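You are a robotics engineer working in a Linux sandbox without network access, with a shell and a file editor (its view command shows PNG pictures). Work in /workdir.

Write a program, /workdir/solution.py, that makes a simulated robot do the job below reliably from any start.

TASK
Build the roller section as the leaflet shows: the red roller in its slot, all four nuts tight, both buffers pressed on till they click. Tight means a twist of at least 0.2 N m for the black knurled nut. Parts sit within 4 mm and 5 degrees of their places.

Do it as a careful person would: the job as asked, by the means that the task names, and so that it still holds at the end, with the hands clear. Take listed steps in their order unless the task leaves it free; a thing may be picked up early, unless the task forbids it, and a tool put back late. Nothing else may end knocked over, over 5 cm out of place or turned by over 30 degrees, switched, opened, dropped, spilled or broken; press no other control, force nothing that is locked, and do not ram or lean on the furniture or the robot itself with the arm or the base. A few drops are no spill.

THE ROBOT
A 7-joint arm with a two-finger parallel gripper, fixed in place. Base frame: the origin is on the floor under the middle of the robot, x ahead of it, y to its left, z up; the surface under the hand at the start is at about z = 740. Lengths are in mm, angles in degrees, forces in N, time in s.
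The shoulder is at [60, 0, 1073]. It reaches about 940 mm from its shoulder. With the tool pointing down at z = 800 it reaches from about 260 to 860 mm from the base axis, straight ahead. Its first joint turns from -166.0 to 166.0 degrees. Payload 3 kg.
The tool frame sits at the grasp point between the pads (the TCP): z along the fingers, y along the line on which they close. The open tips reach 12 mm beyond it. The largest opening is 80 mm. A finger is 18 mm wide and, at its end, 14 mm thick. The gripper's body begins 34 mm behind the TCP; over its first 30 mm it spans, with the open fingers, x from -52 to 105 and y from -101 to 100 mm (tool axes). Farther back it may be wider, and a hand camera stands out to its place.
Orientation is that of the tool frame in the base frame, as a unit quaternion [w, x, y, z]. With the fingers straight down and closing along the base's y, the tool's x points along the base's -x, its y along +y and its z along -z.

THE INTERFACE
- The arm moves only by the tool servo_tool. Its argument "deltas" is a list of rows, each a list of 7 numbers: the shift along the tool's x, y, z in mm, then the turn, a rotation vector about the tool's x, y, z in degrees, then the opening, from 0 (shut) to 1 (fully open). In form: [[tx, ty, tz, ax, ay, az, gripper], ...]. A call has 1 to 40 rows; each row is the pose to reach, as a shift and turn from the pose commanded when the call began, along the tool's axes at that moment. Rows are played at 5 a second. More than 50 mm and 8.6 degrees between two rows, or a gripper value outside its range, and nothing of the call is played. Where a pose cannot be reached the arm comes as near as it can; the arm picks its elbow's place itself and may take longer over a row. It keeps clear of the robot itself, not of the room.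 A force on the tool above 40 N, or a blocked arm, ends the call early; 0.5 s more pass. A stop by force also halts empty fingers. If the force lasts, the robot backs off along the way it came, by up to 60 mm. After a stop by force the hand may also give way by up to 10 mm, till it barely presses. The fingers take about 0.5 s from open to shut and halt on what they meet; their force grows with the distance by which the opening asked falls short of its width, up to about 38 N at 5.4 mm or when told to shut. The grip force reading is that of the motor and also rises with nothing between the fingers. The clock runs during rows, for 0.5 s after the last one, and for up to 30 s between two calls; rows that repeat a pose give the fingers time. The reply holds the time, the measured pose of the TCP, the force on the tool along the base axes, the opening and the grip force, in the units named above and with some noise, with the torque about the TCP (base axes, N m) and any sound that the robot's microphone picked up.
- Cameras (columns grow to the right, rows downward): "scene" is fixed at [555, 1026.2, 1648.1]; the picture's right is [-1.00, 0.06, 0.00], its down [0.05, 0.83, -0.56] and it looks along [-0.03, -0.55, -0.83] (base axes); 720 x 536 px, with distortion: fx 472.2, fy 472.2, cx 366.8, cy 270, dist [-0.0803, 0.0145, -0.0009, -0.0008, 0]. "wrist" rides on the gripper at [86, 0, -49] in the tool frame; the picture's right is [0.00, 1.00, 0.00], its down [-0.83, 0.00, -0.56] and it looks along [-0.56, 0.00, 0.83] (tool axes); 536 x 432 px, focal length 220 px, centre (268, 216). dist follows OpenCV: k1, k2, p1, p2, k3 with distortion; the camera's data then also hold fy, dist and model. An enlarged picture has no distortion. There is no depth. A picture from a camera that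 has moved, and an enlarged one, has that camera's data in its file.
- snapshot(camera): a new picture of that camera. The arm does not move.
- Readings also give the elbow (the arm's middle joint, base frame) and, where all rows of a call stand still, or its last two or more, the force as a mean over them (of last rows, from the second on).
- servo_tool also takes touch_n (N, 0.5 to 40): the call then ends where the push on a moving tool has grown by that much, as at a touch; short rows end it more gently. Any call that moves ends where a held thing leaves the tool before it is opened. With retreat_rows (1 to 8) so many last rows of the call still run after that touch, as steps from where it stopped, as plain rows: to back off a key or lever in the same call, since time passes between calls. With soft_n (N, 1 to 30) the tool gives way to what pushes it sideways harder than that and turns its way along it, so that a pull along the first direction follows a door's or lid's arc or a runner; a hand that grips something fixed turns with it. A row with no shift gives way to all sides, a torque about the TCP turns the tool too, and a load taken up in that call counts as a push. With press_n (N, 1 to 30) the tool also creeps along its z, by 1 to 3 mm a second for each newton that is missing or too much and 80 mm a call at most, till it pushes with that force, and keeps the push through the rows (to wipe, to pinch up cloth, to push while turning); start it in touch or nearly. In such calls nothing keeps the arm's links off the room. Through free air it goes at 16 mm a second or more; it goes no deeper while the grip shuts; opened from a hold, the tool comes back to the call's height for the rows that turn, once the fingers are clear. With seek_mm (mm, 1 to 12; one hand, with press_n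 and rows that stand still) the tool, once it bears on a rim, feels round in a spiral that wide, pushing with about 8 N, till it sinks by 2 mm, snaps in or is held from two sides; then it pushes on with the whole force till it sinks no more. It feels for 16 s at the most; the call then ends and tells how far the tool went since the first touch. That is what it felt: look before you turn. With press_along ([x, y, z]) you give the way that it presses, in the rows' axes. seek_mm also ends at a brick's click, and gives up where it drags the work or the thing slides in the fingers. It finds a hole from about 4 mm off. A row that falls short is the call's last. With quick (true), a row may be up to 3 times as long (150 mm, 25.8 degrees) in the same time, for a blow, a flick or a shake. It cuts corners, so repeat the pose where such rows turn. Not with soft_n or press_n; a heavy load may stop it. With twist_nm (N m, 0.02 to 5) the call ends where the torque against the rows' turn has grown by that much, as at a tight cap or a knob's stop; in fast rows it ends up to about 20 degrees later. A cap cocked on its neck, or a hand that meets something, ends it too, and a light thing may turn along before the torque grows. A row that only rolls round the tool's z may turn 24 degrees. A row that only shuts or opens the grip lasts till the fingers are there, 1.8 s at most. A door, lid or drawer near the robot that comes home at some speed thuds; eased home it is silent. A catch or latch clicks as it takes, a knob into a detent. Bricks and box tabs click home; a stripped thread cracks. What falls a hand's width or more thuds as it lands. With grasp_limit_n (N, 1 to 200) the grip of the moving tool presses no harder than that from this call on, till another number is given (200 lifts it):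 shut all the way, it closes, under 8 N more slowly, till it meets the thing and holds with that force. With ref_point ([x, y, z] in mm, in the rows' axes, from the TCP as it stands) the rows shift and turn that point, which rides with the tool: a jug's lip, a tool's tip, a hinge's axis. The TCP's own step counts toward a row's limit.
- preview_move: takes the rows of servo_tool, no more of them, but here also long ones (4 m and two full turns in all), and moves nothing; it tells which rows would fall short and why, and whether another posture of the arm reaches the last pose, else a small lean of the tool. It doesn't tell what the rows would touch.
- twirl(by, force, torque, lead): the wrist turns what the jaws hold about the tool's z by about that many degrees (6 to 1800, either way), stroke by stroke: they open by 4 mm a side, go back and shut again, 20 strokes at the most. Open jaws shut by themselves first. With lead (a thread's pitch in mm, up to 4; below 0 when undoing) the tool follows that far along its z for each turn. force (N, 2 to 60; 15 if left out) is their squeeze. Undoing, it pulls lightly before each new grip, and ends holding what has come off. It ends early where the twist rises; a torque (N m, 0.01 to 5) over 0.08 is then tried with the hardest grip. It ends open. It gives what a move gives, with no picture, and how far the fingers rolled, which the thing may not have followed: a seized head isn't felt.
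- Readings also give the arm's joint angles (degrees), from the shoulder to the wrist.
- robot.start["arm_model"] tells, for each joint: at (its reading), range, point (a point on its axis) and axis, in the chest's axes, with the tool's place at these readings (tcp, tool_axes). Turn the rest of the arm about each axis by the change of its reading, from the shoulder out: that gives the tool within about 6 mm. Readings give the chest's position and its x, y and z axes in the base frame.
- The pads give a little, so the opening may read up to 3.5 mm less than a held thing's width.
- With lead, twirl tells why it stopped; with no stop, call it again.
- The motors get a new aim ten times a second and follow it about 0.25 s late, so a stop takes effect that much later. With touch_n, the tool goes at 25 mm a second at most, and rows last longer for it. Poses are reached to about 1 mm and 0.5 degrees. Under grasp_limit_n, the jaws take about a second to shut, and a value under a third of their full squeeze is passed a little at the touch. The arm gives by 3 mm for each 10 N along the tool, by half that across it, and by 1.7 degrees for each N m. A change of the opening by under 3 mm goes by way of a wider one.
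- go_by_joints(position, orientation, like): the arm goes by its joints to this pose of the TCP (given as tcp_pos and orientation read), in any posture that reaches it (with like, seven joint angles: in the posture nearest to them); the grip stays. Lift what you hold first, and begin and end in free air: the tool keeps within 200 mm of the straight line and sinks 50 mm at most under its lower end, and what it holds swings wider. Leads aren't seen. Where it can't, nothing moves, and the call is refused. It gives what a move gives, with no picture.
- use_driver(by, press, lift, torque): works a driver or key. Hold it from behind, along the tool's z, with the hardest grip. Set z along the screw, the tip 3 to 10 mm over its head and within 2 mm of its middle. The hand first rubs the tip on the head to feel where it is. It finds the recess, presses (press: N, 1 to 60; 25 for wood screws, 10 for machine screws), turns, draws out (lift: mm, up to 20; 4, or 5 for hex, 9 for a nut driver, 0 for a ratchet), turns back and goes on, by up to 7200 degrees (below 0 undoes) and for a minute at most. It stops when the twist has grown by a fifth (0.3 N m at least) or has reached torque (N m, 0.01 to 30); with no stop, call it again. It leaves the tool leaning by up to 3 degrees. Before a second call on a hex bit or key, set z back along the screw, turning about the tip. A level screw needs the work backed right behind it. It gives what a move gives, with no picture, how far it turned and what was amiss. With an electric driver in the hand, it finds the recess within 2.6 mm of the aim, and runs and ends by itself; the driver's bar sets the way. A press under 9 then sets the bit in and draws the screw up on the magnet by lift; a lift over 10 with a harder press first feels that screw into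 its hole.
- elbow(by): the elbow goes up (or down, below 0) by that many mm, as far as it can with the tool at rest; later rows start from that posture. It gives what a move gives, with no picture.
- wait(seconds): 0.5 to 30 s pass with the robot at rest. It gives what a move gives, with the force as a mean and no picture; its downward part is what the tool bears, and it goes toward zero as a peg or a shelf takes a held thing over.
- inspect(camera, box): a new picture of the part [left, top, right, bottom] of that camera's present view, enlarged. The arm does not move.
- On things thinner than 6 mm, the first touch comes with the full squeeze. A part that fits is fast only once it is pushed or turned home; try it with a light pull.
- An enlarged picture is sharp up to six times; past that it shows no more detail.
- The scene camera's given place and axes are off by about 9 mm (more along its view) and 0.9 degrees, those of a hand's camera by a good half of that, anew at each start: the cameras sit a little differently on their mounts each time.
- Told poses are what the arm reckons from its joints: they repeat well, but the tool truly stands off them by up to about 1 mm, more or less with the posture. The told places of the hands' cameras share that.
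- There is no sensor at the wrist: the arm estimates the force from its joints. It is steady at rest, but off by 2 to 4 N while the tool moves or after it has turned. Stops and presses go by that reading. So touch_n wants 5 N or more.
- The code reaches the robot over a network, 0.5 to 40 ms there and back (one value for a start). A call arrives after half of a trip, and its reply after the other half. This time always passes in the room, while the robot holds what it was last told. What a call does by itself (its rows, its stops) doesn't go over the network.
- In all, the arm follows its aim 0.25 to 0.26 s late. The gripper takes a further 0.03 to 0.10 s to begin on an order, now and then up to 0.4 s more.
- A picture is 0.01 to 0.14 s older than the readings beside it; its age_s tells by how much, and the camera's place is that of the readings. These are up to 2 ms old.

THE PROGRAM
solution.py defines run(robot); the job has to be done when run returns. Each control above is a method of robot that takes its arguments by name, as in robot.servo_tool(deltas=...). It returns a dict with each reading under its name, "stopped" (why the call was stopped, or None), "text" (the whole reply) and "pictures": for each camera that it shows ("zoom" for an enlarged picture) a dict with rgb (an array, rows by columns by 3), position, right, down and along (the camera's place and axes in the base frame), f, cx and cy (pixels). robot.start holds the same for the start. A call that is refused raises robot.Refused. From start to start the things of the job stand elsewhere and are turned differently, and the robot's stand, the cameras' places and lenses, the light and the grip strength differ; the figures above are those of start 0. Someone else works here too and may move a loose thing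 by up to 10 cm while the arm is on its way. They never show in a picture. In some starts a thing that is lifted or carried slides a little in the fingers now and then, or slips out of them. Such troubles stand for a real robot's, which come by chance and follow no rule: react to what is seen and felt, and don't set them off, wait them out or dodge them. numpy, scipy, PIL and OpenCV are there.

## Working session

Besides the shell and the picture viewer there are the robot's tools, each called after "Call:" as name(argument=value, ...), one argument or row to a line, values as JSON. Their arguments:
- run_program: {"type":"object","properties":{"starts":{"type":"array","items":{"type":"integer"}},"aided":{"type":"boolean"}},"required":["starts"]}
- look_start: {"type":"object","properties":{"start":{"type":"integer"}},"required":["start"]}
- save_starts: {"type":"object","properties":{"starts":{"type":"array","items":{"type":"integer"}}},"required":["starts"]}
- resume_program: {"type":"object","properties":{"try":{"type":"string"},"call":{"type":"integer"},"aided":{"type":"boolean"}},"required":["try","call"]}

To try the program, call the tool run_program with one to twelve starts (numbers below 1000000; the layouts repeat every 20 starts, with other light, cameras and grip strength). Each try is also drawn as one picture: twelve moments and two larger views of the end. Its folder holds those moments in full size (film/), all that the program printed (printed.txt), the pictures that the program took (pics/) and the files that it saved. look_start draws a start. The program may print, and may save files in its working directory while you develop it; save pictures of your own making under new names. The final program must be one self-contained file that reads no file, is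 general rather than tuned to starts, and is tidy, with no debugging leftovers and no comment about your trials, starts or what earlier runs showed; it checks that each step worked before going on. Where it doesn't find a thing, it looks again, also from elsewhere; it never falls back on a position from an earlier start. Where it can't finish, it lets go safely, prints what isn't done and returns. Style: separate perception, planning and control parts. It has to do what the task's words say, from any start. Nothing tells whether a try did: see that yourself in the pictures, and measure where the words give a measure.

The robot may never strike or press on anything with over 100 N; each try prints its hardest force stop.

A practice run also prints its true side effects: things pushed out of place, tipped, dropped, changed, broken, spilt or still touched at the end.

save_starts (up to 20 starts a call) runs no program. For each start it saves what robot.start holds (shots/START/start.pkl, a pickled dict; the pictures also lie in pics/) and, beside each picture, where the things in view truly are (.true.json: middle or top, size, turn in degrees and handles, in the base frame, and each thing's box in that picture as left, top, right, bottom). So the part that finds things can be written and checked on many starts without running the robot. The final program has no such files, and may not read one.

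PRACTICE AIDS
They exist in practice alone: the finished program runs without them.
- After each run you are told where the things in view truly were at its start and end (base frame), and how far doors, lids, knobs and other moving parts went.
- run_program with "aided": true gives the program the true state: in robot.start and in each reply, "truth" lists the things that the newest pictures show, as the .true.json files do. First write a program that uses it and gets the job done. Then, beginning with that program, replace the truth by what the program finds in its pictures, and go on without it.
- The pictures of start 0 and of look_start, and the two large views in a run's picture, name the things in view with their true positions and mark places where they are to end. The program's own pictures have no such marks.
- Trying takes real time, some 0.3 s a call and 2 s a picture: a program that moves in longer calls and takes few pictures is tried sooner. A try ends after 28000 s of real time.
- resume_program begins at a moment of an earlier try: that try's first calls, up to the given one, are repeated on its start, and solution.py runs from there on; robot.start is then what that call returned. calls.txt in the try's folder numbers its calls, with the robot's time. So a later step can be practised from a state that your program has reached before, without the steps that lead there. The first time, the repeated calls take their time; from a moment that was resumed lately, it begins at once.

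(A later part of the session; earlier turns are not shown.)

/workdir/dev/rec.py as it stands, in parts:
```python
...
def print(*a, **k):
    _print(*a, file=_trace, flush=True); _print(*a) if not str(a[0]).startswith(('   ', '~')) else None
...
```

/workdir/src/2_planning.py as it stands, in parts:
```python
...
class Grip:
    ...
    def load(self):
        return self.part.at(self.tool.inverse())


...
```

```bash
cd /workdir && cat src/2_planning.py
```

```text
# ======================================================================================
# Planning
# ======================================================================================

SHOULDER, UPPER_ARM, FOREARM, WRIST_OFFSET, WRIST_HEIGHT = np.array([60.0, 0, 1073]), 326.6, 392.8, 88.0, 207.0
FOREARM_KINK, LINK_RADIUS = 12.1, 65.0
ROLL_MIDDLE, ROLL_RANGE = 225.0, 156.0
DOWN = np.diag([1.0, -1.0, -1.0])
STANDOFF, CARRY_HEIGHT = 70.0, 26.0
# A part counts as an obstacle once this share of its outline has been seen.
KNOWN = 0.6


def tool_pose(p, yaw, lean=(0, 0, 0)):
    """The tool pointing down with its x heading along yaw, then tipped by the rotation vector lean."""
    return Pose(p, turn(lean) @ turn(Z * yaw) @ DOWN)


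def yaw_and_lean(tool):
    """Undoes tool_pose, counting the yaw so that it runs with the last joint."""
    lean = shortest_turn(-Z, tool.z)
    return wrap(heading(turn(-lean) @ tool.x), heading(tool.p - SHOULDER) + ROLL_MIDDLE), lean


def straight(start, goal, step, turn_step=8.0):
    """Poses from start to goal, eased at both ends, that never take the last joint past its stop."""
    (yaw0, lean0), (yaw1, lean1) = yaw_and_lean(start), yaw_and_lean(goal)
    angle = np.hypot(yaw1 - yaw0, np.linalg.norm(lean1 - lean0))
    need = max(np.linalg.norm(goal.p - start.p) / step, angle / turn_step)
    count = int(np.ceil(need)) + 2 if need > 1 else 1
    k = np.arange(count) + 0.5
    shares = np.cumsum(np.minimum(np.minimum(k, count - k), 2))
    return [tool_pose(start.p + s * (goal.p - start.p), yaw0 + s * (yaw1 - yaw0), lean0 + s * (lean1 - lean0))
            for s in shares / shares[-1]]


def way_through(stops, step):
    return stops[:1] + [pose for a, b in zip(stops, stops[1:]) for pose in straight(a, b, step)]


def posture(tool):
    """Elbow, wrist and the last joint's distance from its middle, with the elbow up; None if out of reach."""
    flange = tool.p - WRIST_HEIGHT * tool.z
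    forearm = unit(flange - SHOULDER)
    for _ in range(3):
        outward = unit(forearm - (forearm @ tool.z) * tool.z)
        wrist = flange - WRIST_OFFSET * outward
        span, way = np.linalg.norm(wrist - SHOULDER), unit(wrist - SHOULDER)
        if span > UPPER_ARM + FOREARM - 12:
            return None
        hinge = unit(np.cross(way, Z))
        lift = np.degrees(np.arccos((UPPER_ARM ** 2 + span ** 2 - FOREARM ** 2) / (2 * UPPER_ARM * span)))
        elbow = SHOULDER + UPPER_ARM * turn(hinge * lift) @ way
        forearm = turn(-hinge * FOREARM_KINK) @ unit(wrist - elbow)
    return elbow, wrist, wrap(heading(tool.R.T @ outward) - ROLL_MIDDLE)


@functools.cache
def hand_skin(opening):
    """Points on the hand in the tool's axes, and the room that each of them should keep."""
    body = [Solid.spanning(Pose(), *span).skin(7 if span[1][2] > -60 else 16) for span in HAND_BODY]
    fingers = np.vstack([solid.skin(4) for solid in finger_solids(Pose(), opening)])
    points = np.vstack([*body, fingers])
    return points, np.where(np.arange(len(points)) < len(points) - len(fingers), 2.5, 0.5)


class World:
    """What is known of the bench: the frame, the leaflet, the wooden holders and the parts."""

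    def __init__(self, frame, leaflet):
        self.frame, self.leaflet, self.wood, self.spots = frame, leaflet, None, []
        self.loose, self.fitted, self.phantoms, self.failed_grasps = [], [], [], []

    def assembly(self):
        return frame_solids(self.frame) + [solid for part in self.fitted for solid in part.solids()]

    def solids(self, without=None):
        parts = [solid for part in self.loose + self.fitted if part is not without and part.seen > KNOWN
                 for solid in part.solids()]
        return frame_solids(self.frame) + leaflet_solids(self.leaflet) + parts

    def gaps(self, points, solids):
        """Each point's distance from the bench and the solids; only small distances are exact."""
        gaps = points[:, 2] - self.frame.p[2]
        middle = points.mean(axis=0)
        radius = np.linalg.norm(points - middle, axis=1).max() + 20
        for solid in solids:
            if solid.distance(middle[None])[0] < radius:
                gaps = np.minimum(gaps, solid.distance(points))
        return gaps

    def credit(self, part):
        """How much to believe in a part: less where a close look has shown nothing before."""
        misses = [other for other in self.phantoms if np.linalg.norm(other.pose.p - part.pose.p) < 30]
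        return part.seen - 0.3 * sum(other.kind is part.kind for other in misses)

    def doubtful(self, part):
        """Whether this is a nut that may only be imagined, as black on the dark frame easily is."""
        return part.kind is NUT and self.by_frame(part) and part.seen < NUT.sure

    def in_range(self, point):
        """Whether the hand might get at something there: not too far off, and not behind the leaflet."""
        x, y, _ = self.leaflet.local(point)
        return np.linalg.norm(level(point - SHOULDER)) < 940 and (abs(x) > LEAFLET_HALF + 10 or y < 5)

    def has_room_for(self, part):
        """Whether a part could be there: not inside the frame, and not afloat."""
        fixed = self.assembly()
        lowest = part.corners()[:, 2].min() - self.frame.p[2]
        resting = lowest < 24 or self.gaps(part.corners(), fixed).min() < 5
        core = part.pose(0.75 * part.kind.faces[0].corners) - Z * np.clip(lowest, -10, 0)
        return resting and np.mean(self.gaps(core, fixed) < -2.5) < 0.05

    def by_frame(self, part):
        return (abs(self.frame.local(part.pose.p)[:2]) < np.add(PLATE_HALF, 30)).all()

    def accounted_for(self, load):
        """Whether the whereabouts of all the parts are known."""
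        known = [part for part in self.loose + self.fitted if part.seen > KNOWN]
        return all(sum(part.kind is kind for part in [*known, load]) >= kind.count for kind in KINDS)

    def clearance(self, tool, opening, solids):
        """The room to spare round the hand and the arm; below zero where the pose is not to be taken."""
        arm = posture(tool)
        if arm is None or abs(arm[2]) > ROLL_RANGE:
            return -np.inf
        joints = (SHOULDER, arm[0], arm[1], tool.p - WRIST_HEIGHT * tool.z)
        links = np.vstack([np.linspace(a, b, 15) for a, b in zip(joints, joints[1:])])
        skin, keep = hand_skin(round(opening))
        points = tool(skin)
        gaps = self.gaps(points, solids)
        if self.wood:
            gaps = np.minimum(gaps, self.wood.distance(points))
        sway = LINK_RADIUS + max(angle_between(tool.z, -Z) - 20, 0)
        return min((gaps - keep).min(), leaflet_solids(self.leaflet)[0].distance(links).min() - sway)

    def open_approach(self, tool, opening, solids):
        """Whether the hand can come to the pose along its own axis."""
        return all(self.clearance(backed(tool, by), opening, solids) > 0 for by in (0, 12, 35, STANDOFF))

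    def route(self, start, goal, opening, load=None):
        """Poses to pass on the way from start to goal. load is a carried part, posed in the tool's axes."""
        solids, skin = self.solids(), load and np.vstack([solid.skin(6) for solid in load.solids()])

        def room(tool):
            gap = self.clearance(tool, opening, solids)
            return min(gap, self.gaps(tool(skin), solids).min()) if load else gap

        needed = min(8, room(start) - 1, room(goal) - 1)
        turning_place = self.frame.p - 40 * self.leaflet.y
        low, high = sorted((start.p[2], goal.p[2]))
        ways = list(itertools.product((high, high + 40, low + 100, low, high + 100, high + 220),
                                      ([], [Pose(turning_place, start.R)], [Pose(turning_place, goal.R)])))
        may_roll = load and load.kind is not BAR
        if may_roll:
            detours = (self.ways_down_frame if load.kind in ROLLERS else self.ways_round_frame)(start, goal)
            ways[:0] = itertools.product((high, high + 15, high + 40), detours)
        for height, detour in ways:
            stops = [start, *[Pose((*place.p[:2], height), place.R) for place in (start, *detour, goal)], goal]
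            if all(room(tool) >= needed for tool in way_through(stops, 25)):
                if may_roll and self.accounted_for(load):
                    stops = [start, *self.lowered(way_through(stops[1:-1], 15), start, goal, load, room), goal]
                return [b for a, b in zip(stops, stops[1:]) if apart(a, b) > 0.01]
        raise Trouble('there is no clear way for the arm')

    def lowered(self, way, start, goal, load, room):
        """The way brought down as near to the bench as there is room for, so that a load has no long fall."""
        def lowest(tool):
            while tool(load.corners())[:, 2].min() > self.frame.p[2] + CARRY_HEIGHT + 4 and room(tool) > 14:
                tool = tool.shifted(-4 * Z)
            return tool.p[2]

        heights = np.array([start.p[2], *map(lowest, way), goal.p[2]])
        heights = np.max([heights[:-2], heights[1:-1], heights[2:]], axis=0)
        steps = np.arange(len(way))
        heights = (heights - 18 * abs(steps - steps[:, None])).max(axis=1)
        return [Pose((*tool.p[:2], height), tool.R) for tool, height in zip(way, heights)]

    def ways_down_frame(self, start, goal):
        """A detour that brings a roller in from the frame's end, where one that slips just drops onto the rails."""
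        (x, y, _), there = self.frame.local([start.p, goal.p])
        return [[Pose(self.frame((-265, 0, 0)), goal.R)]] if x < 0 and abs(y) > 20 > abs(there[1]) else []

    def ways_round_frame(self, start, goal):
        """Detours that keep a small part from being carried over the rollers, where no finger could follow it."""
        line = self.frame.local(np.linspace(start.p, goal.p, 30))
        if not (abs(line[:, :2]) < (STUD_X - 20, PLATE_HALF[1] + 20)).all(axis=1).any():
            return []
        y = np.sign(line[-1, 1]) * (PLATE_HALF[1] + 45)
        corners = self.frame([(x, y, 0) for x in np.clip(line[[0, -1], 0], -245, 245)])
        return [[Pose(corner, tool.R) for corner, tool in zip(corners, tools)]
                for tools in ((start, goal), (start, start), (goal, goal))]


def backed(tool, by):
    return tool.shifted(-by * tool.z)


def apart(a, b, lever=57.0):
    """How far two poses differ in mm, with their turn counted at the end of a lever."""
    return np.linalg.norm(a.p - b.p) + lever * np.radians(np.linalg.norm(rotvec(a.R.T @ b.R)))


class Seat:
    """Where a part is set down, how far above that it first meets the frame, and how far it then travels on."""

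    def __init__(self, name, kind, pose, entry, travel=0):
        self.name, self.kind, self.pose, self.entry = name, kind, pose, entry
        self.part = Part(kind, pose.shifted(-Z * travel), 1.0)

    def holds(self, part):
        """Whether the part, as it was seen, is in this place."""
        off = np.linalg.norm(part.corners() - self.part.corners(), axis=1).max()
        return part.seen > 0.8 * self.kind.proof and off < 3.5


def plan_seats(world, red_slot):
    """The leaflet's steps in order. The rollers go in from the buffers' end, and the bar farther from the
    leaflet goes on first."""
    frame = world.frame
    sides = (-1, 1) if frame.local(world.leaflet.p)[1] > 0 else (1, -1)
    nut_z = RAIL_TOP + 2 * BAR.half[2] + NUT.half[2] + NUT_TRAVEL
    groups = (
        ('roller', [(RED_ROLLER if k == red_slot else GREY_ROLLER, (x, 0, AXLE_Z)) for k, x in enumerate(SLOTS)][::-1], 29),
        ('bar', [(BAR, (0, side * RAIL_Y, RAIL_TOP + BAR.half[2])) for side in sides], STUD_TOP - RAIL_TOP),
        ('nut', [(NUT, (x, side * RAIL_Y, nut_z)) for side in sides for x in (-STUD_X, STUD_X)], 4.5),
        ('buffer', [(BUFFER, (PIN_X, side * PIN_Y, BLOCK_TOP + BUFFER.half[2])) for side in sides], PIN_TOP - BLOCK_TOP))
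    return [Seat(f'{name} {number}', kind, frame @ Pose(place), entry, NUT_TRAVEL * (kind is NUT))
            for name, places, entry in groups for number, (kind, place) in enumerate(places, 1)]


class Hold:
    """A way to grip a part: the tool's pose in the part's axes, the width between the pads, and its cost.

    The plain hold comes down the part's z with the pads closing along its y. It may be moved along x, and turned
    as a whole. pitch tips it about the line of closing, and lean sideways, which the closing pads then undo."""

    def __init__(self, width, rise, along=0, pitch=0, lean=0, cost=0, turned=(0, 0, 0)):
        def tool(side_lean):
            return Pose(X * along, turn(turned) @ turn(X * side_lean) @ turn(Y * pitch)) @ tool_pose(Z * rise, 0)

        self.width, self.tool, self.closed = width, tool(lean), tool(0)
        self.cost = cost + abs(lean) + abs(pitch) / 4


def both_ways(*angles):
    return list(dict.fromkeys(sign * angle for angle in angles for sign in (1, -1)))


# A roller is held by its hubs. A bar is held half a slot off its middle, so that a finger fits between two drums.
HUB_HOLDS = [Hold(74, 18.5, lean=lean, cost=3 * abs(lean)) for lean in both_ways(0, 3)]
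CARRYING_HOLDS = {
    GREY_ROLLER: HUB_HOLDS,
    RED_ROLLER: HUB_HOLDS,
    BAR: [Hold(16, 10, along, lean=lean, cost=cost)
          for along, cost in ((-32, 0), (32, 8)) for lean in both_ways(0, 3, 6)],
    NUT: [Hold(26, rise, pitch=pitch, cost=rise) for rise in (12.5, 14) for pitch in both_ways(0, 10, 20)],
    BUFFER: [Hold(24, 16, pitch=pitch) for pitch in both_ways(0, 10, 20)]}

# These holds only serve to bring a part out into the open. The slanting ones also let the hand turn it upright.
DRUM_HOLDS = ([Hold(48, 7, turned=Z * 90, pitch=pitch) for pitch in both_ways(0, 15, 30)]
              + [Hold(48, 20, turned=Z * 90, pitch=pitch) for pitch in both_ways(45, 60)]
              + [Hold(DRUM_LENGTH, 25)])
FREEING_HOLDS = {
    GREY_ROLLER: DRUM_HOLDS,
    RED_ROLLER: DRUM_HOLDS,
    BAR: [Hold(width, rise + shallow, along, pitch, lean, shallow, X * tipped)
          for width, rise, tipped in ((16, 8, 0), (8, 11, 90)) for shallow in (0, 2, 4) for along in both_ways(189)
          for pitch in both_ways(0, 12, 24) for lean in both_ways(0, 7, 14, 21)],
    NUT: [Hold(26, 15.5, pitch=pitch) for pitch in both_ways(0, 15, 30)]
         + [Hold(26, rise, pitch=pitch) for rise in (6, 12) for pitch in both_ways(90, 70, 58, 46, 135, 150)]
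         + [Hold(11, rise, turned=X * 90) for rise in (5, 12)],
    BUFFER: [Hold(24, rise, pitch=pitch) for rise in (5, 10) for pitch in both_ways(90, 70, 110, 130)]
            + [Hold(24, rise, pitch=pitch) for rise in (12, 16) for pitch in both_ways(41, 45)]
            + [Hold(40, rise, turned=X * 90) for rise in (5, 12, 16)] + [Hold(24, 25)]}
# How far a part may be tipped, and which ways it may be turned, when it is set down in the open.
RESTING_ATTITUDES = {GREY_ROLLER: ((0,), (0, 90)), RED_ROLLER: ((0,), (0, 90)),
                     NUT: ((0, 35, 90, 105), (0, 180)), BUFFER: ((0, 12, 90), (0, 180))}


def symmetries(part):
    """The turns that make no difference to a part."""
    if part.kind is BAR:
        return [Pose(R=turn(180 * axis)) for axis in (0 * X, X, Y, Z)]
    flips = (0,) if part.sided else (0, 180)
    return [Pose(R=turn(X * flip) @ turn(np.eye(3)[part.kind.round_axis] * spin))
            for flip in flips for spin in range(0, 360, 15)]


def ranked(part, holds, now):
    """The (tool pose, hold) pairs for a part, the least awkward first."""
    options, yaw_now = [], yaw_and_lean(now)[0]
    for symmetry, hold in itertools.product(symmetries(part), holds):
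        tool = part.pose @ symmetry @ hold.tool
        if tool.z[2] < -0.55:
            yaw, lean = yaw_and_lean(tool)
            roll = abs(yaw - heading(tool.p - SHOULDER) - ROLL_MIDDLE)
            cost = hold.cost + np.linalg.norm(lean) + abs(yaw - yaw_now) / 60 + max(0, roll - 100) / 3
            options.append((cost, tool, hold))
    return [option[1:] for option in sorted(options, key=lambda option: option[0])]


class Grasp:
    def __init__(self, tool, hold, opening):
        self.tool, self.hold, self.opening = tool, hold, opening


def grasps(world, part, holds, now, was=None):
    """Yields the grasps that the hand has room for. A part that is only imagined there gives its real self as was."""
    solids = world.solids(without=was or part)
    spares = (7,) if part.kind is NUT else (6,) if part.kind in ROLLERS else (16, 9)

    def failures(option):
        return sum(apart(option[0], failed) < 5 for failed in world.failed_grasps)

    for tool, hold in sorted(ranked(part, holds, now), key=failures):
        for opening in hold.width + np.array(spares, float):
            if world.open_approach(tool, opening, solids) and body_clears(tool, part):
                yield Grasp(tool, hold, opening)
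                break


def body_clears(tool, part):
    skin, keep = hand_skin(FULL_OPENING)
    return part.solids()[0].distance(tool(skin[keep > 1])).min() > 2


class Grip:
    """How a part sits in the hand: a hold as it was measured."""

    def __init__(self, part, hold):
        self.part, self.kind, self.tool, self.width, self.cost = part, part.kind, hold.closed, hold.width, 0

    release = property(lambda self: min(self.width + 9, FULL_OPENING))

    def load(self):
        return self.part.at(self.tool.inverse())


def plan_placing(world, seat, grip, now, was=None):
    """The tool's pose that brings the gripped part to its seat, or None."""
    solids, above = world.solids(without=was), {BAR: 8, NUT: 1, BUFFER: 1}.get(seat.kind, 3.5)
    opening = min(grip.release + 5, FULL_OPENING)
    for tool, _ in ranked(grip.part.at(seat.pose), [grip], now):
        if all(world.clearance(tool.shifted(Z * rise), opening, solids) > 0 for rise in (above, 40)):
            return tool
    return None


def plan_pick(world, part, seat, now, was=None):
    """A grasp from which the part can go straight to its seat, or None."""
    usable = {}
    for grasp in grasps(world, part, CARRYING_HOLDS[part.kind], now, was):
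        if grasp.hold not in usable:
            usable[grasp.hold] = plan_placing(world, seat, Grip(part, grasp.hold), now, was or part)
        if usable[grasp.hold]:
            return grasp
    return None


def choose_part(world, seat, now):
    """The loose part to take next, or None: first any that lies on the frame, then those in front of the others."""
    def rank(part):
        depth = world.leaflet.local(part.pose.p)[1]
        return world.credit(part) < KNOWN or world.doubtful(part), depth + 0.3 * np.linalg.norm(part.pose.p - seat.pose.p)

    parts = sorted((part for part in world.loose if part.kind is seat.kind), key=rank)
    parts = [part for part in parts if world.by_frame(part) and world.credit(part) > part.kind.sure] or parts
    easy = (part for part in parts if plan_pick(world, squared(part, 25), seat, now, part))
    return next(itertools.chain(easy, parts), None)


def plan_freeing(world, part, seat, now, was=None):
    """For a part that cannot go straight to its seat: a grasp and a resting place in the open, or None. A nut or
    buffer that cannot be set down so that it rights itself is laid crosswise on its side, for a second go."""
    kind, real, options = part.kind, was or part, {}
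    for grasp in grasps(world, part, FREEING_HOLDS[kind] + CARRYING_HOLDS[kind], now, was):
        options.setdefault(grasp.hold, grasp)
    spots = sorted(world.spots, key=lambda spot: np.linalg.norm(spot - part.pose.p))
    for tipped, yaw, spot in itertools.product(*RESTING_ATTITUDES[kind], spots):
        if was and tipped >= 90:
            break
        height = abs(turn(X * tipped) @ kind.half)[2]
        pose = upright(spot + Z * height, heading(spot - SHOULDER) + yaw) @ Pose(R=turn(X * tipped))
        rest = Seat('the open bench', kind, pose, 10)
        rest.part = squared(part.at(pose), 40)
        hold = next((hold for hold in options if plan_placing(world, rest, Grip(part, hold), now, real)), None)
        next_step = plan_freeing if tipped >= 90 else plan_pick
        if hold and next_step(world, rest.part, seat, now, real):
            return options[hold], rest
    return None


def plan_making_way(world, roller_seat, bar_seat, now):
    """The tool's pose at which a squeeze of the drum slides a seated roller away from the bar's side, or None."""
    tool = plan_placing(world, roller_seat, Grip(roller_seat.part, Hold(DRUM_LENGTH, 28)), now)
    return tool and tool.shifted(1.4 * unit(level(world.frame.p - bar_seat.pose.p)))


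def plan_pull(world, bar, seat, now):
    """For a bar that the hand cannot take by its middle: a grasp of one end, and the tool's poses that pull it
    lengthwise into the open and, if it stands on edge, tip it over. None if there is no such way."""
    solids, on_edge = world.solids(without=bar), abs(bar.pose.z[2]) < 0.7
    for grasp in itertools.islice(grasps(world, bar, FREEING_HOLDS[BAR], now), 6):
        way = bar.pose.x * np.sign(bar.pose.local(grasp.tool.p)[0])
        out, lifted = unit(level(way)), grasp.tool.shifted(Z * 2)
        for distance in range(0, 300, 15):
            pulled, tool = bar.pose.shifted(out * distance), lifted.shifted(out * distance)
            if world.clearance(tool, grasp.hold.width, solids) < 0:
                break
            lying = Part(BAR, upright((*pulled.p[:2], world.frame.p[2] + BAR.half[2]), heading(out)) if on_edge else pulled)
            if distance < 30 or not plan_pick(world, Part(BAR, lying.pose.shifted(-15 * out)), seat, now, bar):
                continue
            if not on_edge:
                return grasp, [lifted, tool]
            tip = tool(Z * 11)
            for rise, roll in itertools.product((20, 26, 34), (40, -40)):
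                rolled = tool.turned(way * (roll + rotvec_about(way, tool.z, -Z)), tip).shifted(Z * rise)
                if world.clearance(rolled, grasp.opening, solids) > 0:
                    return grasp, [lifted, tool, tool.shifted(Z * rise), rolled]
    return None


def rotvec_about(axis, a, b):
    return shortest_turn(a - axis * (a @ axis), b - axis * (b @ axis)) @ axis


def within_reach(tool):
    """The pose, drawn towards the robot as far as is needed to reach it with ease."""
    outward = unit(level(tool.p - SHOULDER))
    nearer = (tool.shifted(-outward * by) for by in range(0, 400, 10))
    return next((pose for pose in nearer if posture(pose.shifted(outward * 10))), tool)


def overview_poses(frame, second):
    """High places from which the hand camera sees the whole bench, looking towards the robot or away from it."""
    inward = unit(level(SHOULDER - frame.p))
    places = ((-200, 90), (280, 130), (40, 150)) if second else ((0, -10), (-260, -30), (290, 50))
    points = [frame((x, 0, 340)) + inward * offset for x, offset in places]
    return [within_reach(tool_pose(p, heading(p - SHOULDER) + (180 if second else 335))) for p in points]


def calibration_poses(frame):
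    """Low places over both ends of the frame, with the hand turned two ways."""
    yaw = wrap(heading(frame.x), heading(frame.p - SHOULDER) + 270)
    yaw += 0 if abs(yaw - heading(frame.p - SHOULDER) - 270) < 90 else 180
    poses = []
    for end, turned in ((-1, 0), (-1, -90), (1, -90), (1, 0)):
        tool = tool_pose(frame((150 * end, 0, 185)), yaw + turned)
        poses.append(tool.shifted(-25 * tool.x))
    return poses


def inspection_poses(world, part, now):
    """Two places from which the hand camera sees a part well."""
    middle = part.pose.p
    axis = part.pose.x if part.kind is BAR else world.frame.x
    yaw = min((wrap(heading(axis) + flip, heading(middle - SHOULDER) + 260) for flip in (0, 180)),
              key=lambda angle: abs(angle - heading(middle - SHOULDER) - 260))
    solids, poses = world.solids(), []
    for side in (-80, 10):
        over = middle + bearing(yaw) * (100 if part.kind is BAR else 0) + side * world.leaflet.y
        options = [tool_pose(over + Z * rise + unit(level(SHOULDER - over)) * pull, yaw)
                   for pull in (0, 50, 100, 160) for rise in (115, 160, 220)]
        poses += itertools.islice((tool for tool in options if world.clearance(tool, FULL_OPENING, solids) > 12), 1)
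    return poses
```

```bash
cd /workdir && cat src/3_control.py
```

```text
# ======================================================================================
# Control
# ======================================================================================

ROLL_STEP, STROKE = 23.9, 167.0
# The pads slip on a nut at about 0.0145 N m for each N of grip, so this grip tightens it well without harm.
LIGHT_GRIP, WINDING_GRIP, FULL_GRIP = 12, 30, 200


class Arm:
    """Moves the tool and keeps the latest readings. pose is where the tool is, aim where it was last told to be."""

    def __init__(self, robot):
        self.robot = robot
        self.opening, self.clicked = robot.start['gripper_width'], False
        self.note(robot.start)

    def note(self, reply):
        w, x, y, z = reply['orientation']
        self.aim = self.pose = self.reading = Pose(reply['tcp_pos'], Rotation.from_quat([x, y, z, w]).as_matrix())
        self.width, self.elbow = reply['gripper_width'], np.array(reply['elbow'])
        self.stopped = reply['stopped']
        for sound in re.findall(r'snap|click|pop', ' '.join(re.findall(r'heard:.*', reply['text']))):
            self.clicked = sound != 'pop'

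    def play(self, poses, **guards):
        """Plays the poses as rows and tells whether nothing stopped them."""
        while poses:
            rows = []
            for pose in poses[:40]:
                row = [*self.aim.local(pose.p), *rotvec(self.aim.R.T @ pose.R), min(self.opening / FULL_OPENING, 1)]
                if np.linalg.norm(row[3:6]) > 170:
                    break
                rows.append([float(value) for value in row])
            self.note(self.robot.servo_tool(deltas=rows, **guards))
            if self.stopped and 'left the tool' in self.stopped:
                raise Trouble('the part slipped out of the fingers')
            if self.stopped:
                return False
            last, poses = poses[len(rows) - 1], poses[len(rows):]
            if apart(self.pose, last) < 1.8:
                self.aim = last.shifted(0.25 * (self.pose.p - last.p)).turned(0.25 * rotvec(self.pose.R @ last.R.T))
        return True

    def move(self, *stops, step=45.0, rest=1):
        """Goes through free air by way of the stops, and rests for so many rows at the last. With the tool
        aslant the elbow drifts to the side, so then it is raised again every few rows."""
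        aslant = max(angle_between(pose.z, -Z) for pose in (self.aim, *stops)) > 27
        poses = [pose for a, b in zip((self.aim, *stops), stops) for pose in straight(a, b, step, 6 if aslant else 8)]
        poses += [stops[-1]] * rest
        batch = 12 if aslant else len(poses)
        for first in range(0, len(poses), batch):
            if first:
                self.raise_elbow()
            if not self.play(poses[first:first + batch]):
                raise Trouble(f'a move was stopped: {self.stopped}')
        if apart(self.pose, stops[-1]) > 12:
            raise Trouble('a move fell short')

    def settle(self, goal):
        """Goes to goal as exactly as the arm can."""
        for _ in range(2):
            self.move(goal, step=15, rest=2)
            if apart(self.pose, goal) < 1.2:
                break

    def feel(self, goal, step, force):
        """Goes towards goal till it meets that force, and tells how far short of it the tool stayed."""
        self.play(straight(self.aim, goal, step) + [goal], touch_n=force)
        return np.linalg.norm(goal.p - self.pose.p)

    def set_fingers(self, opening, force=FULL_GRIP):
        self.opening = opening
        self.play([self.aim] * 3, grasp_limit_n=force)

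    def press(self, force, **search):
        """Pushes straight down with that force."""
        self.play([self.aim] * 8, press_n=force, press_along=(self.aim.R.T @ -Z).tolist(), **search)

    def wind(self, start, opening, gently=False):
        """One clockwise stroke of the wrist: grips at start, turns, opens and turns back. Returns how far it
        turned and, for a gentle stroke, whether the pads rode up on the knurls of a nut that would not follow."""
        self.opening, slipped = 0, False
        self.play([start] * 3, grasp_limit_n=WINDING_GRIP)
        if gently:
            widths = [self.width]
            while len(widths) < 20 and not slipped:
                self.roll([3])
                widths.append(self.width)
                slipped = min(widths[-2:]) - min(widths) > 0.25
            self.roll(np.linspace(0, 1.3 * KNURL_PITCH, 8))
        else:
            self.roll([*np.arange(ROLL_STEP, STROKE, ROLL_STEP), STROKE], twist_nm=1.0)
        turned, self.opening = wrap(heading(start.x) - heading(self.aim.x), 90), opening
        if not self.roll([0, *np.linspace(0, -turned, int(abs(turned) / ROLL_STEP) + 2)]):
            raise Trouble(f'a move was stopped: {self.stopped}')
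        return turned, slipped

    def tug(self):
        """Grips what is between the fingers, pulls lightly and lets go. Tells whether it held."""
        start, opening = self.aim, self.opening
        self.set_fingers(0)
        held = self.feel(start.shifted(Z * 8), 1, 7) > 3
        self.feel(start, 1, 7)
        self.set_fingers(opening)
        return held

    def roll(self, angles, **guards):
        return self.play([self.aim @ Pose(R=turn(Z * angle)) for angle in angles], **guards)

    def raise_elbow(self):
        """Brings the elbow back up if it has drifted to the side."""
        model = posture(self.pose)
        if model and model[0][2] - self.elbow[2] > 6:
            self.note(self.robot.elbow(by=float(model[0][2] - self.elbow[2])))


class Eyes:
    """Takes pictures with the scene camera and the hand camera."""

    def __init__(self, robot, arm):
        self.robot, self.arm = robot, arm
        self.scene = Camera('scene', robot.start['pictures']['scene'])
        self.wrist = Camera('wrist', robot.start['pictures']['wrist'])
        self.wrist.learn_mount(self.wrist.picture, arm.reading)
        self.bench = np.array([r * bearing(a) + Z * BENCH_Z for r in range(500, 950, 30) for a in range(-60, 90, 3)])

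    def view(self, camera, picture, weight=1.0):
        if camera.on_hand:
            camera.learn_mount(picture, self.arm.reading)
            self.arm.pose = camera.tool_at(picture)
        hand = hand_solids(self.arm.pose, self.arm.width)
        blockers = hand[:1] + hand[len(HAND_BODY):] if camera.on_hand else hand
        return View(camera, picture, told_pose(picture), blockers, weight)

    def look(self, camera):
        view = self.view(camera, self.robot.snapshot(camera=camera.name)['pictures'][camera.name])
        view.balance(self.bench)
        return view

    def zoom(self, camera, points, weight=1.0):
        """An enlarged view of the points and a little round them, in a list that is empty if they are out of sight."""
        told = (self.arm.pose @ camera.mount).shifted(camera.offset) if camera.on_hand else told_pose(camera.picture)
        whole = View(camera, camera.picture, told, [])
        points = points[whole.shows(points)]
        if not len(points):
            return []
        pixels, border = whole.project(points), 14 * whole.scale(points)[:, None]
        low, high = (pixels - border).min(axis=0), (pixels + border).max(axis=0)
        size = whole.size * np.clip(((high - low) / whole.size).max(), 1 / 5.5, 1)
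        corner = np.clip((low + high - size) / 2, 0, whole.size - size)
        box = [int(value) for value in (*corner, *(corner + size))]
        return [self.view(camera, self.robot.inspect(camera=camera.name, box=box)['pictures']['zoom'], weight)]
```

```bash
cd /workdir && cat src/4_job.py
```

```text
# ======================================================================================
# The job
# ======================================================================================

HIGH_Z, ATTEMPTS = 1110.0, 10
BAR_SEARCH = 0.9 * np.array([0 * X, Y, -Y, X, -X])


class Job:
    def __init__(self, robot):
        self.troubles = (Trouble, robot.Refused)
        self.arm = Arm(robot)
        self.eyes = Eyes(robot, self.arm)
        self.world, self.grip, self.picked_at = None, None, None
        self.seats, self.started, self.way_made_for = [], None, None
        self.surveys, self.misses = 0, collections.Counter()

    # ---- Getting to know the bench ----

    def begin(self):
        """Finds the frame and the leaflet, reads the leaflet and trues up both cameras on the frame."""
        arm, eyes = self.arm, self.eyes
        arm.opening = FULL_OPENING
        arm.move(Pose((*arm.pose.p[:2], max(HIGH_Z, arm.pose.p[2])), arm.pose.R))
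        frame = self.find_frame()
        eyes.bench = frame(grid(np.arange(-450, 450, 20), np.arange(-140, 200, 20), (0,)))
        views, leaflet = [], None
        for second in (False, True):
            views += self.overview(frame, second)
            frame = spot_frame(views[-3], Chart(frame, (300, 300), 4)) or frame
            frame, seen = true_up_wrist(views, frame)
            leaflet = find_leaflet(views, Chart(frame, (500, 500), 6))
            if leaflet and seen > 0.6:
                break
        else:
            raise Trouble('the frame and the leaflet could not both be made out')
        self.world = World(frame, leaflet)
        red_slot = self.read_leaflet()
        close = []
        for tool in calibration_poses(frame):
            self.travel(tool)
            end = np.sign(frame.local(tool.p)[0])
            close += [eyes.look(eyes.wrist), *eyes.zoom(eyes.wrist, frame(end * grid((110, 215), (-55, 55), (0,)) + Z * 40))]
        self.world.frame, seen = true_up_wrist(views + close, frame)
        if seen < 0.6:
            raise Trouble('the frame could not be measured')
        self.seats = plan_seats(self.world, red_slot)
        self.true_up_scene()
        self.take_stock(views + [eyes.look(eyes.scene)])

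    def find_frame(self):
        """Looks for the frame with the scene camera, and failing that with the hand camera from several places."""
        arm, eyes = self.arm, self.eyes
        chart = Chart(upright((400, 0, BENCH_Z)), (700, 1000), 6)
        for azimuth in (None, 0, 40, -40, 80, -80):
            if azimuth is not None:
                arm.move(tool_pose(SHOULDER * X + 520 * bearing(azimuth) + Z * HIGH_Z, azimuth + 180))
            for camera in (eyes.scene, eyes.wrist):
                frame = spot_frame(eyes.look(camera), chart)
                if frame:
                    return frame
        raise Trouble('the frame is nowhere to be seen')

    def overview(self, frame, second):
        views = []
        for tool in overview_poses(frame, second):
            self.travel(tool)
            views.append(self.eyes.look(self.eyes.wrist))
        return views

    def true_up_scene(self):
        eyes, frame = self.eyes, self.world.frame
        self.travel(overview_poses(frame, False)[0])
        views = [eyes.look(eyes.scene)]
        aim_scene(views[0], frame)
        for end in (-1, 1):
            views += eyes.zoom(eyes.scene, frame(grid((30 * end, 225 * end), (-66, 66), (0, 50))))
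        true_up_scene(views, frame)

    def read_leaflet(self):
        eyes, leaflet = self.eyes, self.world.leaflet
        panel = leaflet @ SHEET @ Pose(TOP_VIEW_MIDDLE)
        corners = panel(grid(*[(-half, half) for half in TOP_VIEW_HALF], (0,)))
        for back, rise in ((230, 200), (260, 240), (200, 170)):
            place = panel.p - back * leaflet.y + Z * rise
            self.travel(tool_pose(place, heading(place - SHOULDER) + 345))
            for camera in (eyes.wrist, eyes.scene):
                slot = read_red_slot(eyes.zoom(camera, corners), leaflet)
                if slot is not None:
                    return slot
        raise Trouble('the leaflet could not be read')

    def take_stock(self, views):
        """Notes where the loose parts and the wooden holders are."""
        world = self.world
        chart = Chart(world.frame, (620, 400), 3)
        world.loose = []
        for kind in KINDS:
            missing = kind.count - sum(part.kind is kind for part in world.fitted)
            world.loose += find_parts(views, kind, missing, chart, world)
        from_above = [view for view in views if view.camera.on_hand]
        world.wood, world.spots = Wood(from_above, chart, world.solids()), open_spots(from_above, chart, world)

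    def survey(self):
        """Looks over the whole bench again, every other time from other places."""
        self.surveys += 1
        views = self.overview(self.world.frame, self.surveys % 2 == 0)
        self.world.leaflet = find_leaflet(views, Chart(self.world.frame, (500, 500), 6)) or self.world.leaflet
        self.take_stock(views + [self.eyes.look(self.eyes.scene)])

    # ---- Moving about ----

    def travel(self, goal, step=45):
        arm = self.arm
        load = self.grip and self.grip.load()
        stops = self.world.route(arm.pose, goal, max(arm.width, arm.opening), load) if self.world else [goal]
        if stops:
            arm.move(*stops, step=min(step, 30) if load else step)
        arm.raise_elbow()

    def close_views(self, part):
        """Enlarged views of a part from where the hand is; a bar gets a whole view and one for each end."""
        eyes, corners = self.eyes, part.corners()
        if part.kind is not BAR:
            return eyes.zoom(eyes.wrist, corners)
        return [eyes.look(eyes.wrist), *[view for end in bar_ends(part) for view in eyes.zoom(eyes.wrist, end)]]

    def locate(self, part, doubt):
        """The part as it is seen from where the hand is. The scene camera only helps with a bar's slope."""
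        views = self.close_views(part)
        for end in bar_ends(part) if part.kind is BAR else ():
            views += self.eyes.zoom(self.eyes.scene, end, weight=0.03)
        return refit(views, part.kind, part.pose, doubt, self.world.solids(), WIDE)

    def inspect(self, part):
        """The part as it is seen from two places close by, or None."""
        world, views = self.world, []
        self.arm.opening = FULL_OPENING
        for tool in inspection_poses(world, part, self.arm.pose):
            self.travel(tool)
            views += self.close_views(part)
        found = measure(views, part, world) if views else None
        if not found or found.seen < part.kind.proof:
            return None
        found.views = views
        return found

    # ---- Picking up ----

    def fetch(self, seat):
        """Gets a part for the seat into the hand, or at least into a better place."""
        arm, world = self.arm, self.world
        if not any(part.kind is seat.kind for part in world.loose):
            self.survey()
        part = choose_part(world, seat, arm.pose)
        if not part:
            raise Trouble(f'no loose {seat.kind.name} is in sight')
        self.examine(part)
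        grasp = plan_pick(world, part, seat, arm.pose)
        if grasp:
            self.take(part, grasp)
        elif part.kind is BAR:
            self.pull_clear(part, seat)
        else:
            self.lay_in_the_open(part, seat)

    def take(self, part, grasp):
        arm = self.arm
        self.grasp(part, grasp)
        self.world.loose.remove(part)
        self.grip, self.picked_at = Grip(part, grasp.hold), arm.pose
        arm.move(arm.pose.shifted(Z * 25), step=10)
        if part.kind is BAR:
            arm.move(arm.pose.shifted(Z * 45), step=20)

    def lay_in_the_open(self, part, seat):
        """Moves a part that lies awkwardly to where the hand can take it properly."""
        plan = plan_freeing(self.world, part, seat, self.arm.pose)
        if not plan:
            self.give_up_on(part)
        grasp, rest = plan
        self.take(part, grasp)
        self.arm.feel(self.line_up(rest).shifted(-Z * 2), 2, 7)
        self.let_go()
        self.world.loose.append(rest.part)

    def give_up_on(self, part):
        self.forget(part.kind)
        raise Trouble(f'the hand has no room to take the {part.kind.name}')

    def examine(self, part):
        """Measures a loose part from close by."""
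        found = self.inspect(part)
        if not found or self.world.doubtful(found):
            self.world.phantoms.append(part)
            self.lose_track(part)
        part.pose, part.seen, part.views = found.pose, found.seen, found.views

    def forget(self, kind):
        """Drops what is known of the loose parts of a kind, so that they will be looked for again."""
        self.world.loose = [part for part in self.world.loose if part.kind is not kind]

    def lose_track(self, part):
        self.forget(part.kind)
        raise Trouble(f'the {part.kind.name} is not where it was')

    def grasp(self, part, grasp):
        """Goes down to the part, takes a last look and grips it."""
        arm = self.arm
        self.travel(backed(grasp.tool, STANDOFF))
        arm.opening = grasp.opening
        tool = arm.feel(backed(grasp.tool, 24), 20, 10) < 3 and self.last_look(part, grasp.tool)
        there = tool and arm.feel(tool, 4, 7) < 2.5
        if there:
            arm.set_fingers(0)
        if not there or abs(arm.width - grasp.hold.width) > 3.8:
            self.world.failed_grasps.append(grasp.tool)
            arm.set_fingers(grasp.opening)
            arm.move(backed(grasp.tool, STANDOFF), step=20)
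            self.lose_track(part)

    def last_look(self, part, tool):
        """The grasp corrected by one more picture, or None if the part has gone."""
        view, solids = self.eyes.look(self.eyes.wrist), self.world.solids(without=part)
        if refit([view], part.kind, part.pose, (1.5, 1.5, 0.3), solids, NARROW).seen < 0.8 * part.kind.proof:
            return None
        found = refit(part.views + [view], part.kind, part.pose, (3, 3, 0.3), solids, NARROW)
        return tool.shifted(found.pose.p - part.pose.p)

    def pull_clear(self, bar, seat):
        """Pulls a bar out by its end to where its middle can be gripped."""
        arm = self.arm
        plan = plan_pull(self.world, bar, seat, arm.pose)
        if not plan:
            self.give_up_on(bar)
        grasp, stops = plan
        self.grasp(bar, grasp)
        try:
            for stop in stops:
                if arm.feel(stop, 5, 15) > 6:
                    raise Trouble('the bar caught on something')
        finally:
            arm.set_fingers(grasp.opening + 8)
            arm.move(arm.pose.shifted(Z * STANDOFF), step=20)
            self.survey()

    # ---- Putting in ----

    def measure_grip(self):
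        """Sees how the part sits in the fingers now."""
        arm, grip = self.arm, self.grip
        if arm.width < grip.width / 2:
            raise Trouble(f'the {grip.kind.name} has left the fingers')
        found = self.locate(Part(grip.kind, arm.pose @ grip.tool.inverse()), (0.7, 4, 2))
        if found.seen < 0.6 * grip.kind.proof:
            self.put_back()
            raise Trouble(f'the {grip.kind.name} cannot be made out in the fingers')
        grip.tool = found.pose.inverse() @ arm.pose

    def line_up(self, seat):
        """Brings the part over its seat, and returns the tool's pose that would seat it."""
        arm, rise, goal = self.arm, Z * (seat.entry + 7), None
        for _ in range(5):
            earlier, goal = goal, plan_placing(self.world, seat, self.grip, arm.pose)
            if not goal:
                self.put_back()
                raise Trouble(f'the {seat.kind.name} sits badly in the fingers')
            if apart(arm.pose, goal.shifted(rise)) > 30:
                self.travel(goal.shifted(rise + Z * (30 if seat.kind is BAR else 12)))
                if arm.feel(goal.shifted(rise), 10, 10) > 8:
                    self.put_back()
                    raise Trouble(f'something is in the way over the place of {seat.name}')
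            arm.settle(goal.shifted(rise))
            if earlier and apart(earlier, goal, max(seat.kind.half)) < 2:
                return goal
            self.measure_grip()
        raise Trouble(f'the {seat.kind.name} keeps shifting in the fingers')

    def place(self, seat):
        """Lowers the part into its seat and lets go."""
        self.arm.clicked = False
        goal = self.line_up(seat)
        lower = {BAR: self.lower_bar, NUT: self.lower_nut, BUFFER: self.lower_buffer}.get(seat.kind, self.lower_roller)
        if not lower(goal, seat):
            self.misses[seat] += 1
            self.arm.move(goal.shifted(Z * (seat.entry + 10)), step=8)
            if self.misses[seat] % (len(BAR_SEARCH) if seat.kind is BAR else 2) == 0:
                self.put_back()
            raise Trouble(f'{seat.name} did not go down into its place')
        self.let_go()

    def lower_roller(self, goal, seat):
        return self.arm.feel(goal.shifted(Z * 12), 5, 7) < 3 and self.arm.feel(goal, 2, 7) < 4

    def lower_bar(self, goal, seat):
        """Goes down onto the studs, aiming a little differently after each miss, and then on past the hubs."""
        arm, frame = self.arm, self.world.frame
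        goal = goal.shifted(frame.R @ BAR_SEARCH[self.misses[seat] % len(BAR_SEARCH)])
        if arm.feel(goal.shifted(Z * 10), 2, 7) > 2:
            return False
        self.measure_grip()
        holes = seat.pose.local((arm.pose @ self.grip.tool.inverse())([X * STUD_X, -X * STUD_X]))
        if holes[:, 2].max() > seat.entry - 4:
            return False
        outward = 0.6 * unit(level(seat.pose.p - frame.p))
        arm.feel(goal.shifted(outward + Z * 9), 1, 7)
        arm.feel(goal.shifted(outward + Z * 4), 1, 7)
        return True

    def make_way(self, bar_seat):
        """Slides each roller away from the bar's side, or else the bar may come to rest on its hub."""
        arm = self.arm
        seats = [seat for seat in self.seats if seat.kind in ROLLERS]
        for seat in sorted(seats, key=lambda seat: np.linalg.norm(seat.pose.p - arm.pose.p)):
            arm.opening = FULL_OPENING
            tool = plan_making_way(self.world, seat, bar_seat, arm.pose)
            if tool:
                self.travel(tool, step=20)
                arm.set_fingers(0, LIGHT_GRIP)
                missing = arm.width < DRUM_LENGTH - 8
                arm.set_fingers(FULL_OPENING)
                if missing:
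                    self.world.fitted.remove(seat.part)
                    self.lose_track(seat.part)
        arm.move(arm.aim.shifted(Z * 45), step=20)
        self.way_made_for = bar_seat

    def lower_nut(self, goal, seat):
        if self.arm.feel(goal, 1.5, 6) > 2.5:
            self.arm.press(8, seek_mm=4)
        return self.arm.pose.p[2] - goal.p[2] < 2.5

    def lower_buffer(self, goal, seat):
        """Slips the buffer over its pin. It is let go before it clicks, since a rigid grip could work it loose."""
        arm, rise = self.arm, 7
        if arm.feel(goal.shifted(Z * rise), 1.5, 7) > 6:
            arm.press(8, seek_mm=4)
        return arm.pose.p[2] - goal.p[2] < rise + 6

    def let_go(self):
        self.arm.set_fingers(self.grip.release)
        self.grip = None
        self.arm.move(self.arm.pose.shifted(Z * 20), self.arm.pose.shifted(Z * 60), step=15)

    def put_back(self):
        """Sets the held part down where it was taken from."""
        kind = self.grip.kind
        self.travel(self.picked_at.shifted(Z * STANDOFF))
        self.arm.feel(self.picked_at, 3, 7)
        self.let_go()
        self.forget(kind)

    # ---- Making fast ----

    def find_on_post(self, seat, over):
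        """From the tool pose over, sees that the nut or buffer is on its stud or pin, and how high it still sits."""
        self.travel(over)
        found = self.locate(Part(seat.kind, seat.part.pose.shifted(Z * 4)), (0.7, 4, 3))
        off = found.pose.p - seat.part.pose.p
        self.started = seat if found.seen > 0.8 * seat.kind.proof and np.linalg.norm(level(off)) < 3 else None
        if not self.started:
            self.forget(seat.kind)
            raise Trouble(f'{seat.name} is not on its post')
        return off[2]

    def tighten(self, seat):
        """Runs the nut down its whole thread, and turns on till the fingers have slipped on it three times."""
        arm, opening = self.arm, 2 * NUT.half[0] + 6
        down = tool_pose(seat.part.pose.p + Z * 11, heading(seat.pose.p - SHOULDER) + ROLL_MIDDLE + 105)
        height = self.find_on_post(seat, down.shifted(Z * 52))
        left, slips = np.clip(height + 1.5, 0, NUT_TRAVEL), 0
        arm.opening = opening
        arm.settle(down.shifted(Z * 21))
        if arm.feel(down.shifted(Z * left), 3, 7) > 2.5:
            arm.move(down.shifted(Z * 67), step=15)
            raise Trouble(f'the fingers do not fit round {seat.name}')
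        if height < 3 and not arm.tug():
            arm.move(down.shifted(Z * 67), step=15)
            self.world.loose.append(Part(NUT, seat.part.pose.turned(X * 180), 1.0, sided=True))
            self.started = None
            raise Trouble(f'{seat.name} has not taken the thread, so it is to be turned over')
        gently = False
        for _ in range(30):
            turned, slipped = arm.wind(down.shifted(Z * max(left - 0.3, 0)), opening, gently)
            left, slips = left - THREAD_PITCH * turned / 360, (slips + 1) * slipped
            gently = slipped or (left < -0.5 and not gently)
            if slips == 3 or left < -4:
                break
        arm.move(arm.aim.shifted(Z * 20), arm.aim.shifted(Z * 60), step=15)
        turned_past_the_end = left < -4 and height < 2
        if slips < 3 and not turned_past_the_end:
            raise Trouble(f'{seat.name} did not come tight')

    def press_home(self, seat):
        """Presses on the buffer's top with shut fingers till it clicks."""
        arm = self.arm
        top = tool_pose(seat.pose.p + Z * (BUFFER.half[2] + TIP), heading(seat.pose.p - SHOULDER) + ROLL_MIDDLE + 45)
        self.find_on_post(seat, top.shifted(Z * 45))
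        arm.set_fingers(0)
        arm.feel(top.shifted(Z * 12), 5, 7)
        arm.feel(top.shifted(-Z * 4), 1.5, 12)
        for force in (18, 28):
            if not arm.clicked:
                arm.press(force)
        arm.move(top.shifted(Z * 15), top.shifted(Z * 45), step=15)
        arm.set_fingers(FULL_OPENING / 2)
        if not arm.clicked:
            raise Trouble(f'{seat.name} did not click')

    def check(self, seat):
        """Looks whether the part is in its place, and if it does not seem so, looks again from elsewhere."""
        found = self.locate(seat.part, (2, 2, 3))
        if not seat.holds(found):
            found = self.inspect(seat.part)
        if not found or not seat.holds(found):
            self.forget(seat.kind)
            if found and seat is not self.started:
                self.world.loose.append(found)
            raise Trouble(f'{seat.name} is not in its place')
        self.world.fitted.append(seat.part)

    def install(self, seat):
        """Fetches a part and puts it in; one that is already on its stud or pin is only made fast."""
        if seat.kind is BAR and seat is not self.way_made_for:
            self.make_way(seat)
        if seat is not self.started:
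            for _ in range(3):
                if not self.grip:
                    self.fetch(seat)
            if not self.grip:
                raise Trouble(f'the {seat.kind.name} could not be taken up')
            self.place(seat)
        if seat.kind is NUT:
            self.tighten(seat)
        elif seat.kind is BUFFER:
            self.press_home(seat)
        self.check(seat)

    def recover(self, seat):
        """After trouble: notes whether the part is still held, and gets the hand into the open. A nut or buffer
        that was lost close by its post may have dropped onto it."""
        arm = self.arm
        arm.set_fingers(arm.opening)
        if self.grip and arm.width < self.grip.width / 2:
            self.forget(self.grip.kind)
            self.grip = None
            if seat.kind in (NUT, BUFFER) and np.linalg.norm(level(arm.pose.p - seat.pose.p)) < 15:
                self.started = seat
        lowest = BENCH_Z + 130
        if arm.pose.p[2] < lowest:
            arm.feel(Pose((*arm.pose.p[:2], lowest), arm.pose.R), 10, 25)

    def pending(self):
        return [seat for seat in self.seats if seat.part not in self.world.fitted]

    def build(self):
        try:
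            self.begin()
        except self.troubles as trouble:
            print(f'looking round: {trouble}')
            self.begin()
        failures = collections.Counter()
        while self.pending():
            seat = self.pending()[0]
            try:
                self.install(seat)
            except self.troubles as trouble:
                print(f'{seat.name}: {trouble}')
                self.recover(seat)
                failures[seat] += 1
                if failures[seat] == ATTEMPTS:
                    raise Trouble(f'{seat.name} could not be fitted') from trouble

    def withdraw(self):
        """Sets down whatever is still held and takes the hand away from the work."""
        try:
            if self.grip:
                self.put_back()
            if self.world:
                self.travel(overview_poses(self.world.frame, False)[0])
        except self.troubles:
            if self.grip:
                self.arm.feel(Pose((*self.arm.pose.p[:2], BENCH_Z), self.arm.pose.R), 5, 7)
                self.arm.set_fingers(self.grip.release)
            self.arm.feel(self.arm.pose.shifted(Z * 100), 10, 25)


def run(robot):
    job = Job(robot)
    try:
        job.build()
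        print('The roller section is built.')
    except job.troubles as trouble:
        print(f'Stopped: {trouble}. Not done: {", ".join(seat.name for seat in job.pending()) or "everything"}.')
    finally:
        job.withdraw()
```

```bash
cd /workdir && ls shots | tr '\n' ' '; echo; ls shots/1013 shots/1013/pics; python3 - <<'E'
import json,glob
for s in (1007,1019,1013,1016,1015,1018,1000):
    for f in sorted(glob.glob(f'shots/{s}/**/*scene*.true.json',recursive=True)):
        d=json.load(open(f))
        items=d if isinstance(d,list) else d.get('things',d)
        for t in items:
            if 'bar' in str(t.get('name','')):
                print(s,{k:v for k,v in t.items() if k not in('box',)})
E
cat /tmp/t.py; cat dev/ed.py
```

```text
0 1 10 1000 1001 1002 1003 1004 1005 1006 1007 1008 1009 1010 1011 1012 1013 1014 1015 1016 1017 1018 1019 1020 1021 1022 1023 1024 1025 1026 1027 1028 1029 1030 1031 1032 1033 1034 1035 1036 1037 1038 1039 1040 1041 1042 1043 1044 1045 1046 1047 1048 1049 1050 1051 1052 1053 1054 1055 1056 1057 11 12 13 14 15 16 17 18 19 2 24 3 4 5 6 63 7 8 9 
shots/1013:
pics
start.pkl

shots/1013/pics:
000_scene.json
000_scene.png
000_scene.true.json
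000_wrist.json
000_wrist.png
000_wrist.true.json
1007 {'name': 'blue keeper bar', 'centre': [589.0, -9.0, 758.0], 'size': [400.0, 16.0, 8.0], 'yaw': 90.0, 'tilt': 0, 'foot_top_z': [754.0, 762.0]}
1007 {'name': 'blue keeper bar', 'centre': [513.0, 21.0, 744.0], 'size': [400.0, 16.0, 8.0], 'yaw': 91.0, 'tilt': 0, 'foot_top_z': [740.0, 748.0]}
1019 {'name': 'blue keeper bar', 'centre': [419.0, 408.0, 758.0], 'size': [400.0, 16.0, 8.0], 'yaw': 135.0, 'tilt': 0, 'foot_top_z': [754.0, 762.0]}
1019 {'name': 'blue keeper bar', 'centre': [393.0, 341.0, 744.0], 'size': [400.0, 16.0, 8.0], 'yaw': 134.0, 'tilt': 0, 'foot_top_z': [740.0, 748.0]}
1013 {'name': 'blue keeper bar', 'centre': [420.0, 411.0, 758.0], 'size': [400.0, 16.0, 8.0], 'yaw': 137.0, 'tilt': 0, 'foot_top_z': [754.0, 762.0]}
1013 {'name': 'blue keeper bar', 'centre': [346.0, 378.0, 748.0], 'size': [400.0, 16.0, 8.0], 'yaw': 133.0, 'tilt': 90, 'foot_top_z': [740.0, 756.0]}
1016 {'name': 'blue keeper bar', 'centre': [420.0, 415.0, 758.0], 'size': [400.0, 16.0, 8.0], 'yaw': 132.0, 'tilt': 0, 'foot_top_z': [754.0, 762.0]}
1016 {'name': 'blue keeper bar', 'centre': [376.0, 354.0, 748.0], 'size': [400.0, 16.0, 8.0], 'yaw': 136.0, 'tilt': 90, 'foot_top_z': [740.0, 756.0]}
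1015 {'name': 'blue keeper bar', 'centre': [427.0, 411.0, 758.0], 'size': [400.0, 16.0, 8.0], 'yaw': 138.0, 'tilt': 0, 'foot_top_z': [754.0, 762.0]}
1015 {'name': 'blue keeper bar', 'centre': [378.0, 368.0, 753.0], 'size': [400.0, 16.0, 8.0], 'yaw': 140.0, 'tilt': 3, 'foot_top_z': [740.0, 766.0]}
1018 {'name': 'blue keeper bar', 'centre': [400.0, 431.0, 758.0], 'size': [400.0, 16.0, 8.0], 'yaw': 134.0, 'tilt': 0, 'foot_top_z': [754.0, 762.0]}
1018 {'name': 'blue keeper bar', 'centre': [357.0, 383.0, 752.0], 'size': [400.0, 16.0, 8.0], 'yaw': 138.0, 'tilt': 2, 'foot_top_z': [740.0, 765.0]}
1000 {'name': 'blue keeper bar', 'centre': [430.0, 416.0, 758.0], 'size': [400.0, 16.0, 8.0], 'yaw': 135.0, 'tilt': 0, 'foot_top_z': [754.0, 762.0]}
1000 {'name': 'blue keeper bar', 'centre': [386.0, 376.0, 758.0], 'size': [400.0, 16.0, 8.0], 'yaw': 132.0, 'tilt': 0, 'foot_top_z': [754.0, 762.0]}
import sys; sys.path.insert(0,'/workdir/dev')
from load import *
for f in sorted(glob.glob('/workdir/runs/037*/log.pkl')+glob.glob('/workdir/runs/027*/log.pkl')):
    log=pickle.load(open(f,'rb')); out=[]; g=None
    for i,(n,kw,r) in enumerate(log):
        if n!='servo_tool' or kw.get('grasp_limit_n')!=200: continue
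        if kw['deltas'][-1][6]==0 and log[i-1][1].get('touch_n')==7 and (r['gripper_width']>70 or 14<r['gripper_width']<18): g=toolof(r); w=r['gripper_width']
        elif g and kw['deltas'][-1][6]>0:
            out.append(('R' if w>70 else 'B')+'%.0f'%wrap(heading(toolof(r).x)-heading(g.x))); g=None
    print(f.split('/')[-2],' '.join(out))
def edit(f,*pairs):
    f='/workdir/'+f
    s=open(f).read()
    for a,b in pairs:
        assert s.count(a)==1,(f,a,s.count(a))
        s=s.replace(a,b)
    open(f,'w').write(s)
def between(f,a,b,new):
    f='/workdir/'+f
    s=open(f).read()
    assert s.count(a)==1,(a,s.count(a))
    i=s.index(a); j=s.index(b,i) if b else len(s)
    open(f,'w').write(s[:i]+new+s[j:])
```

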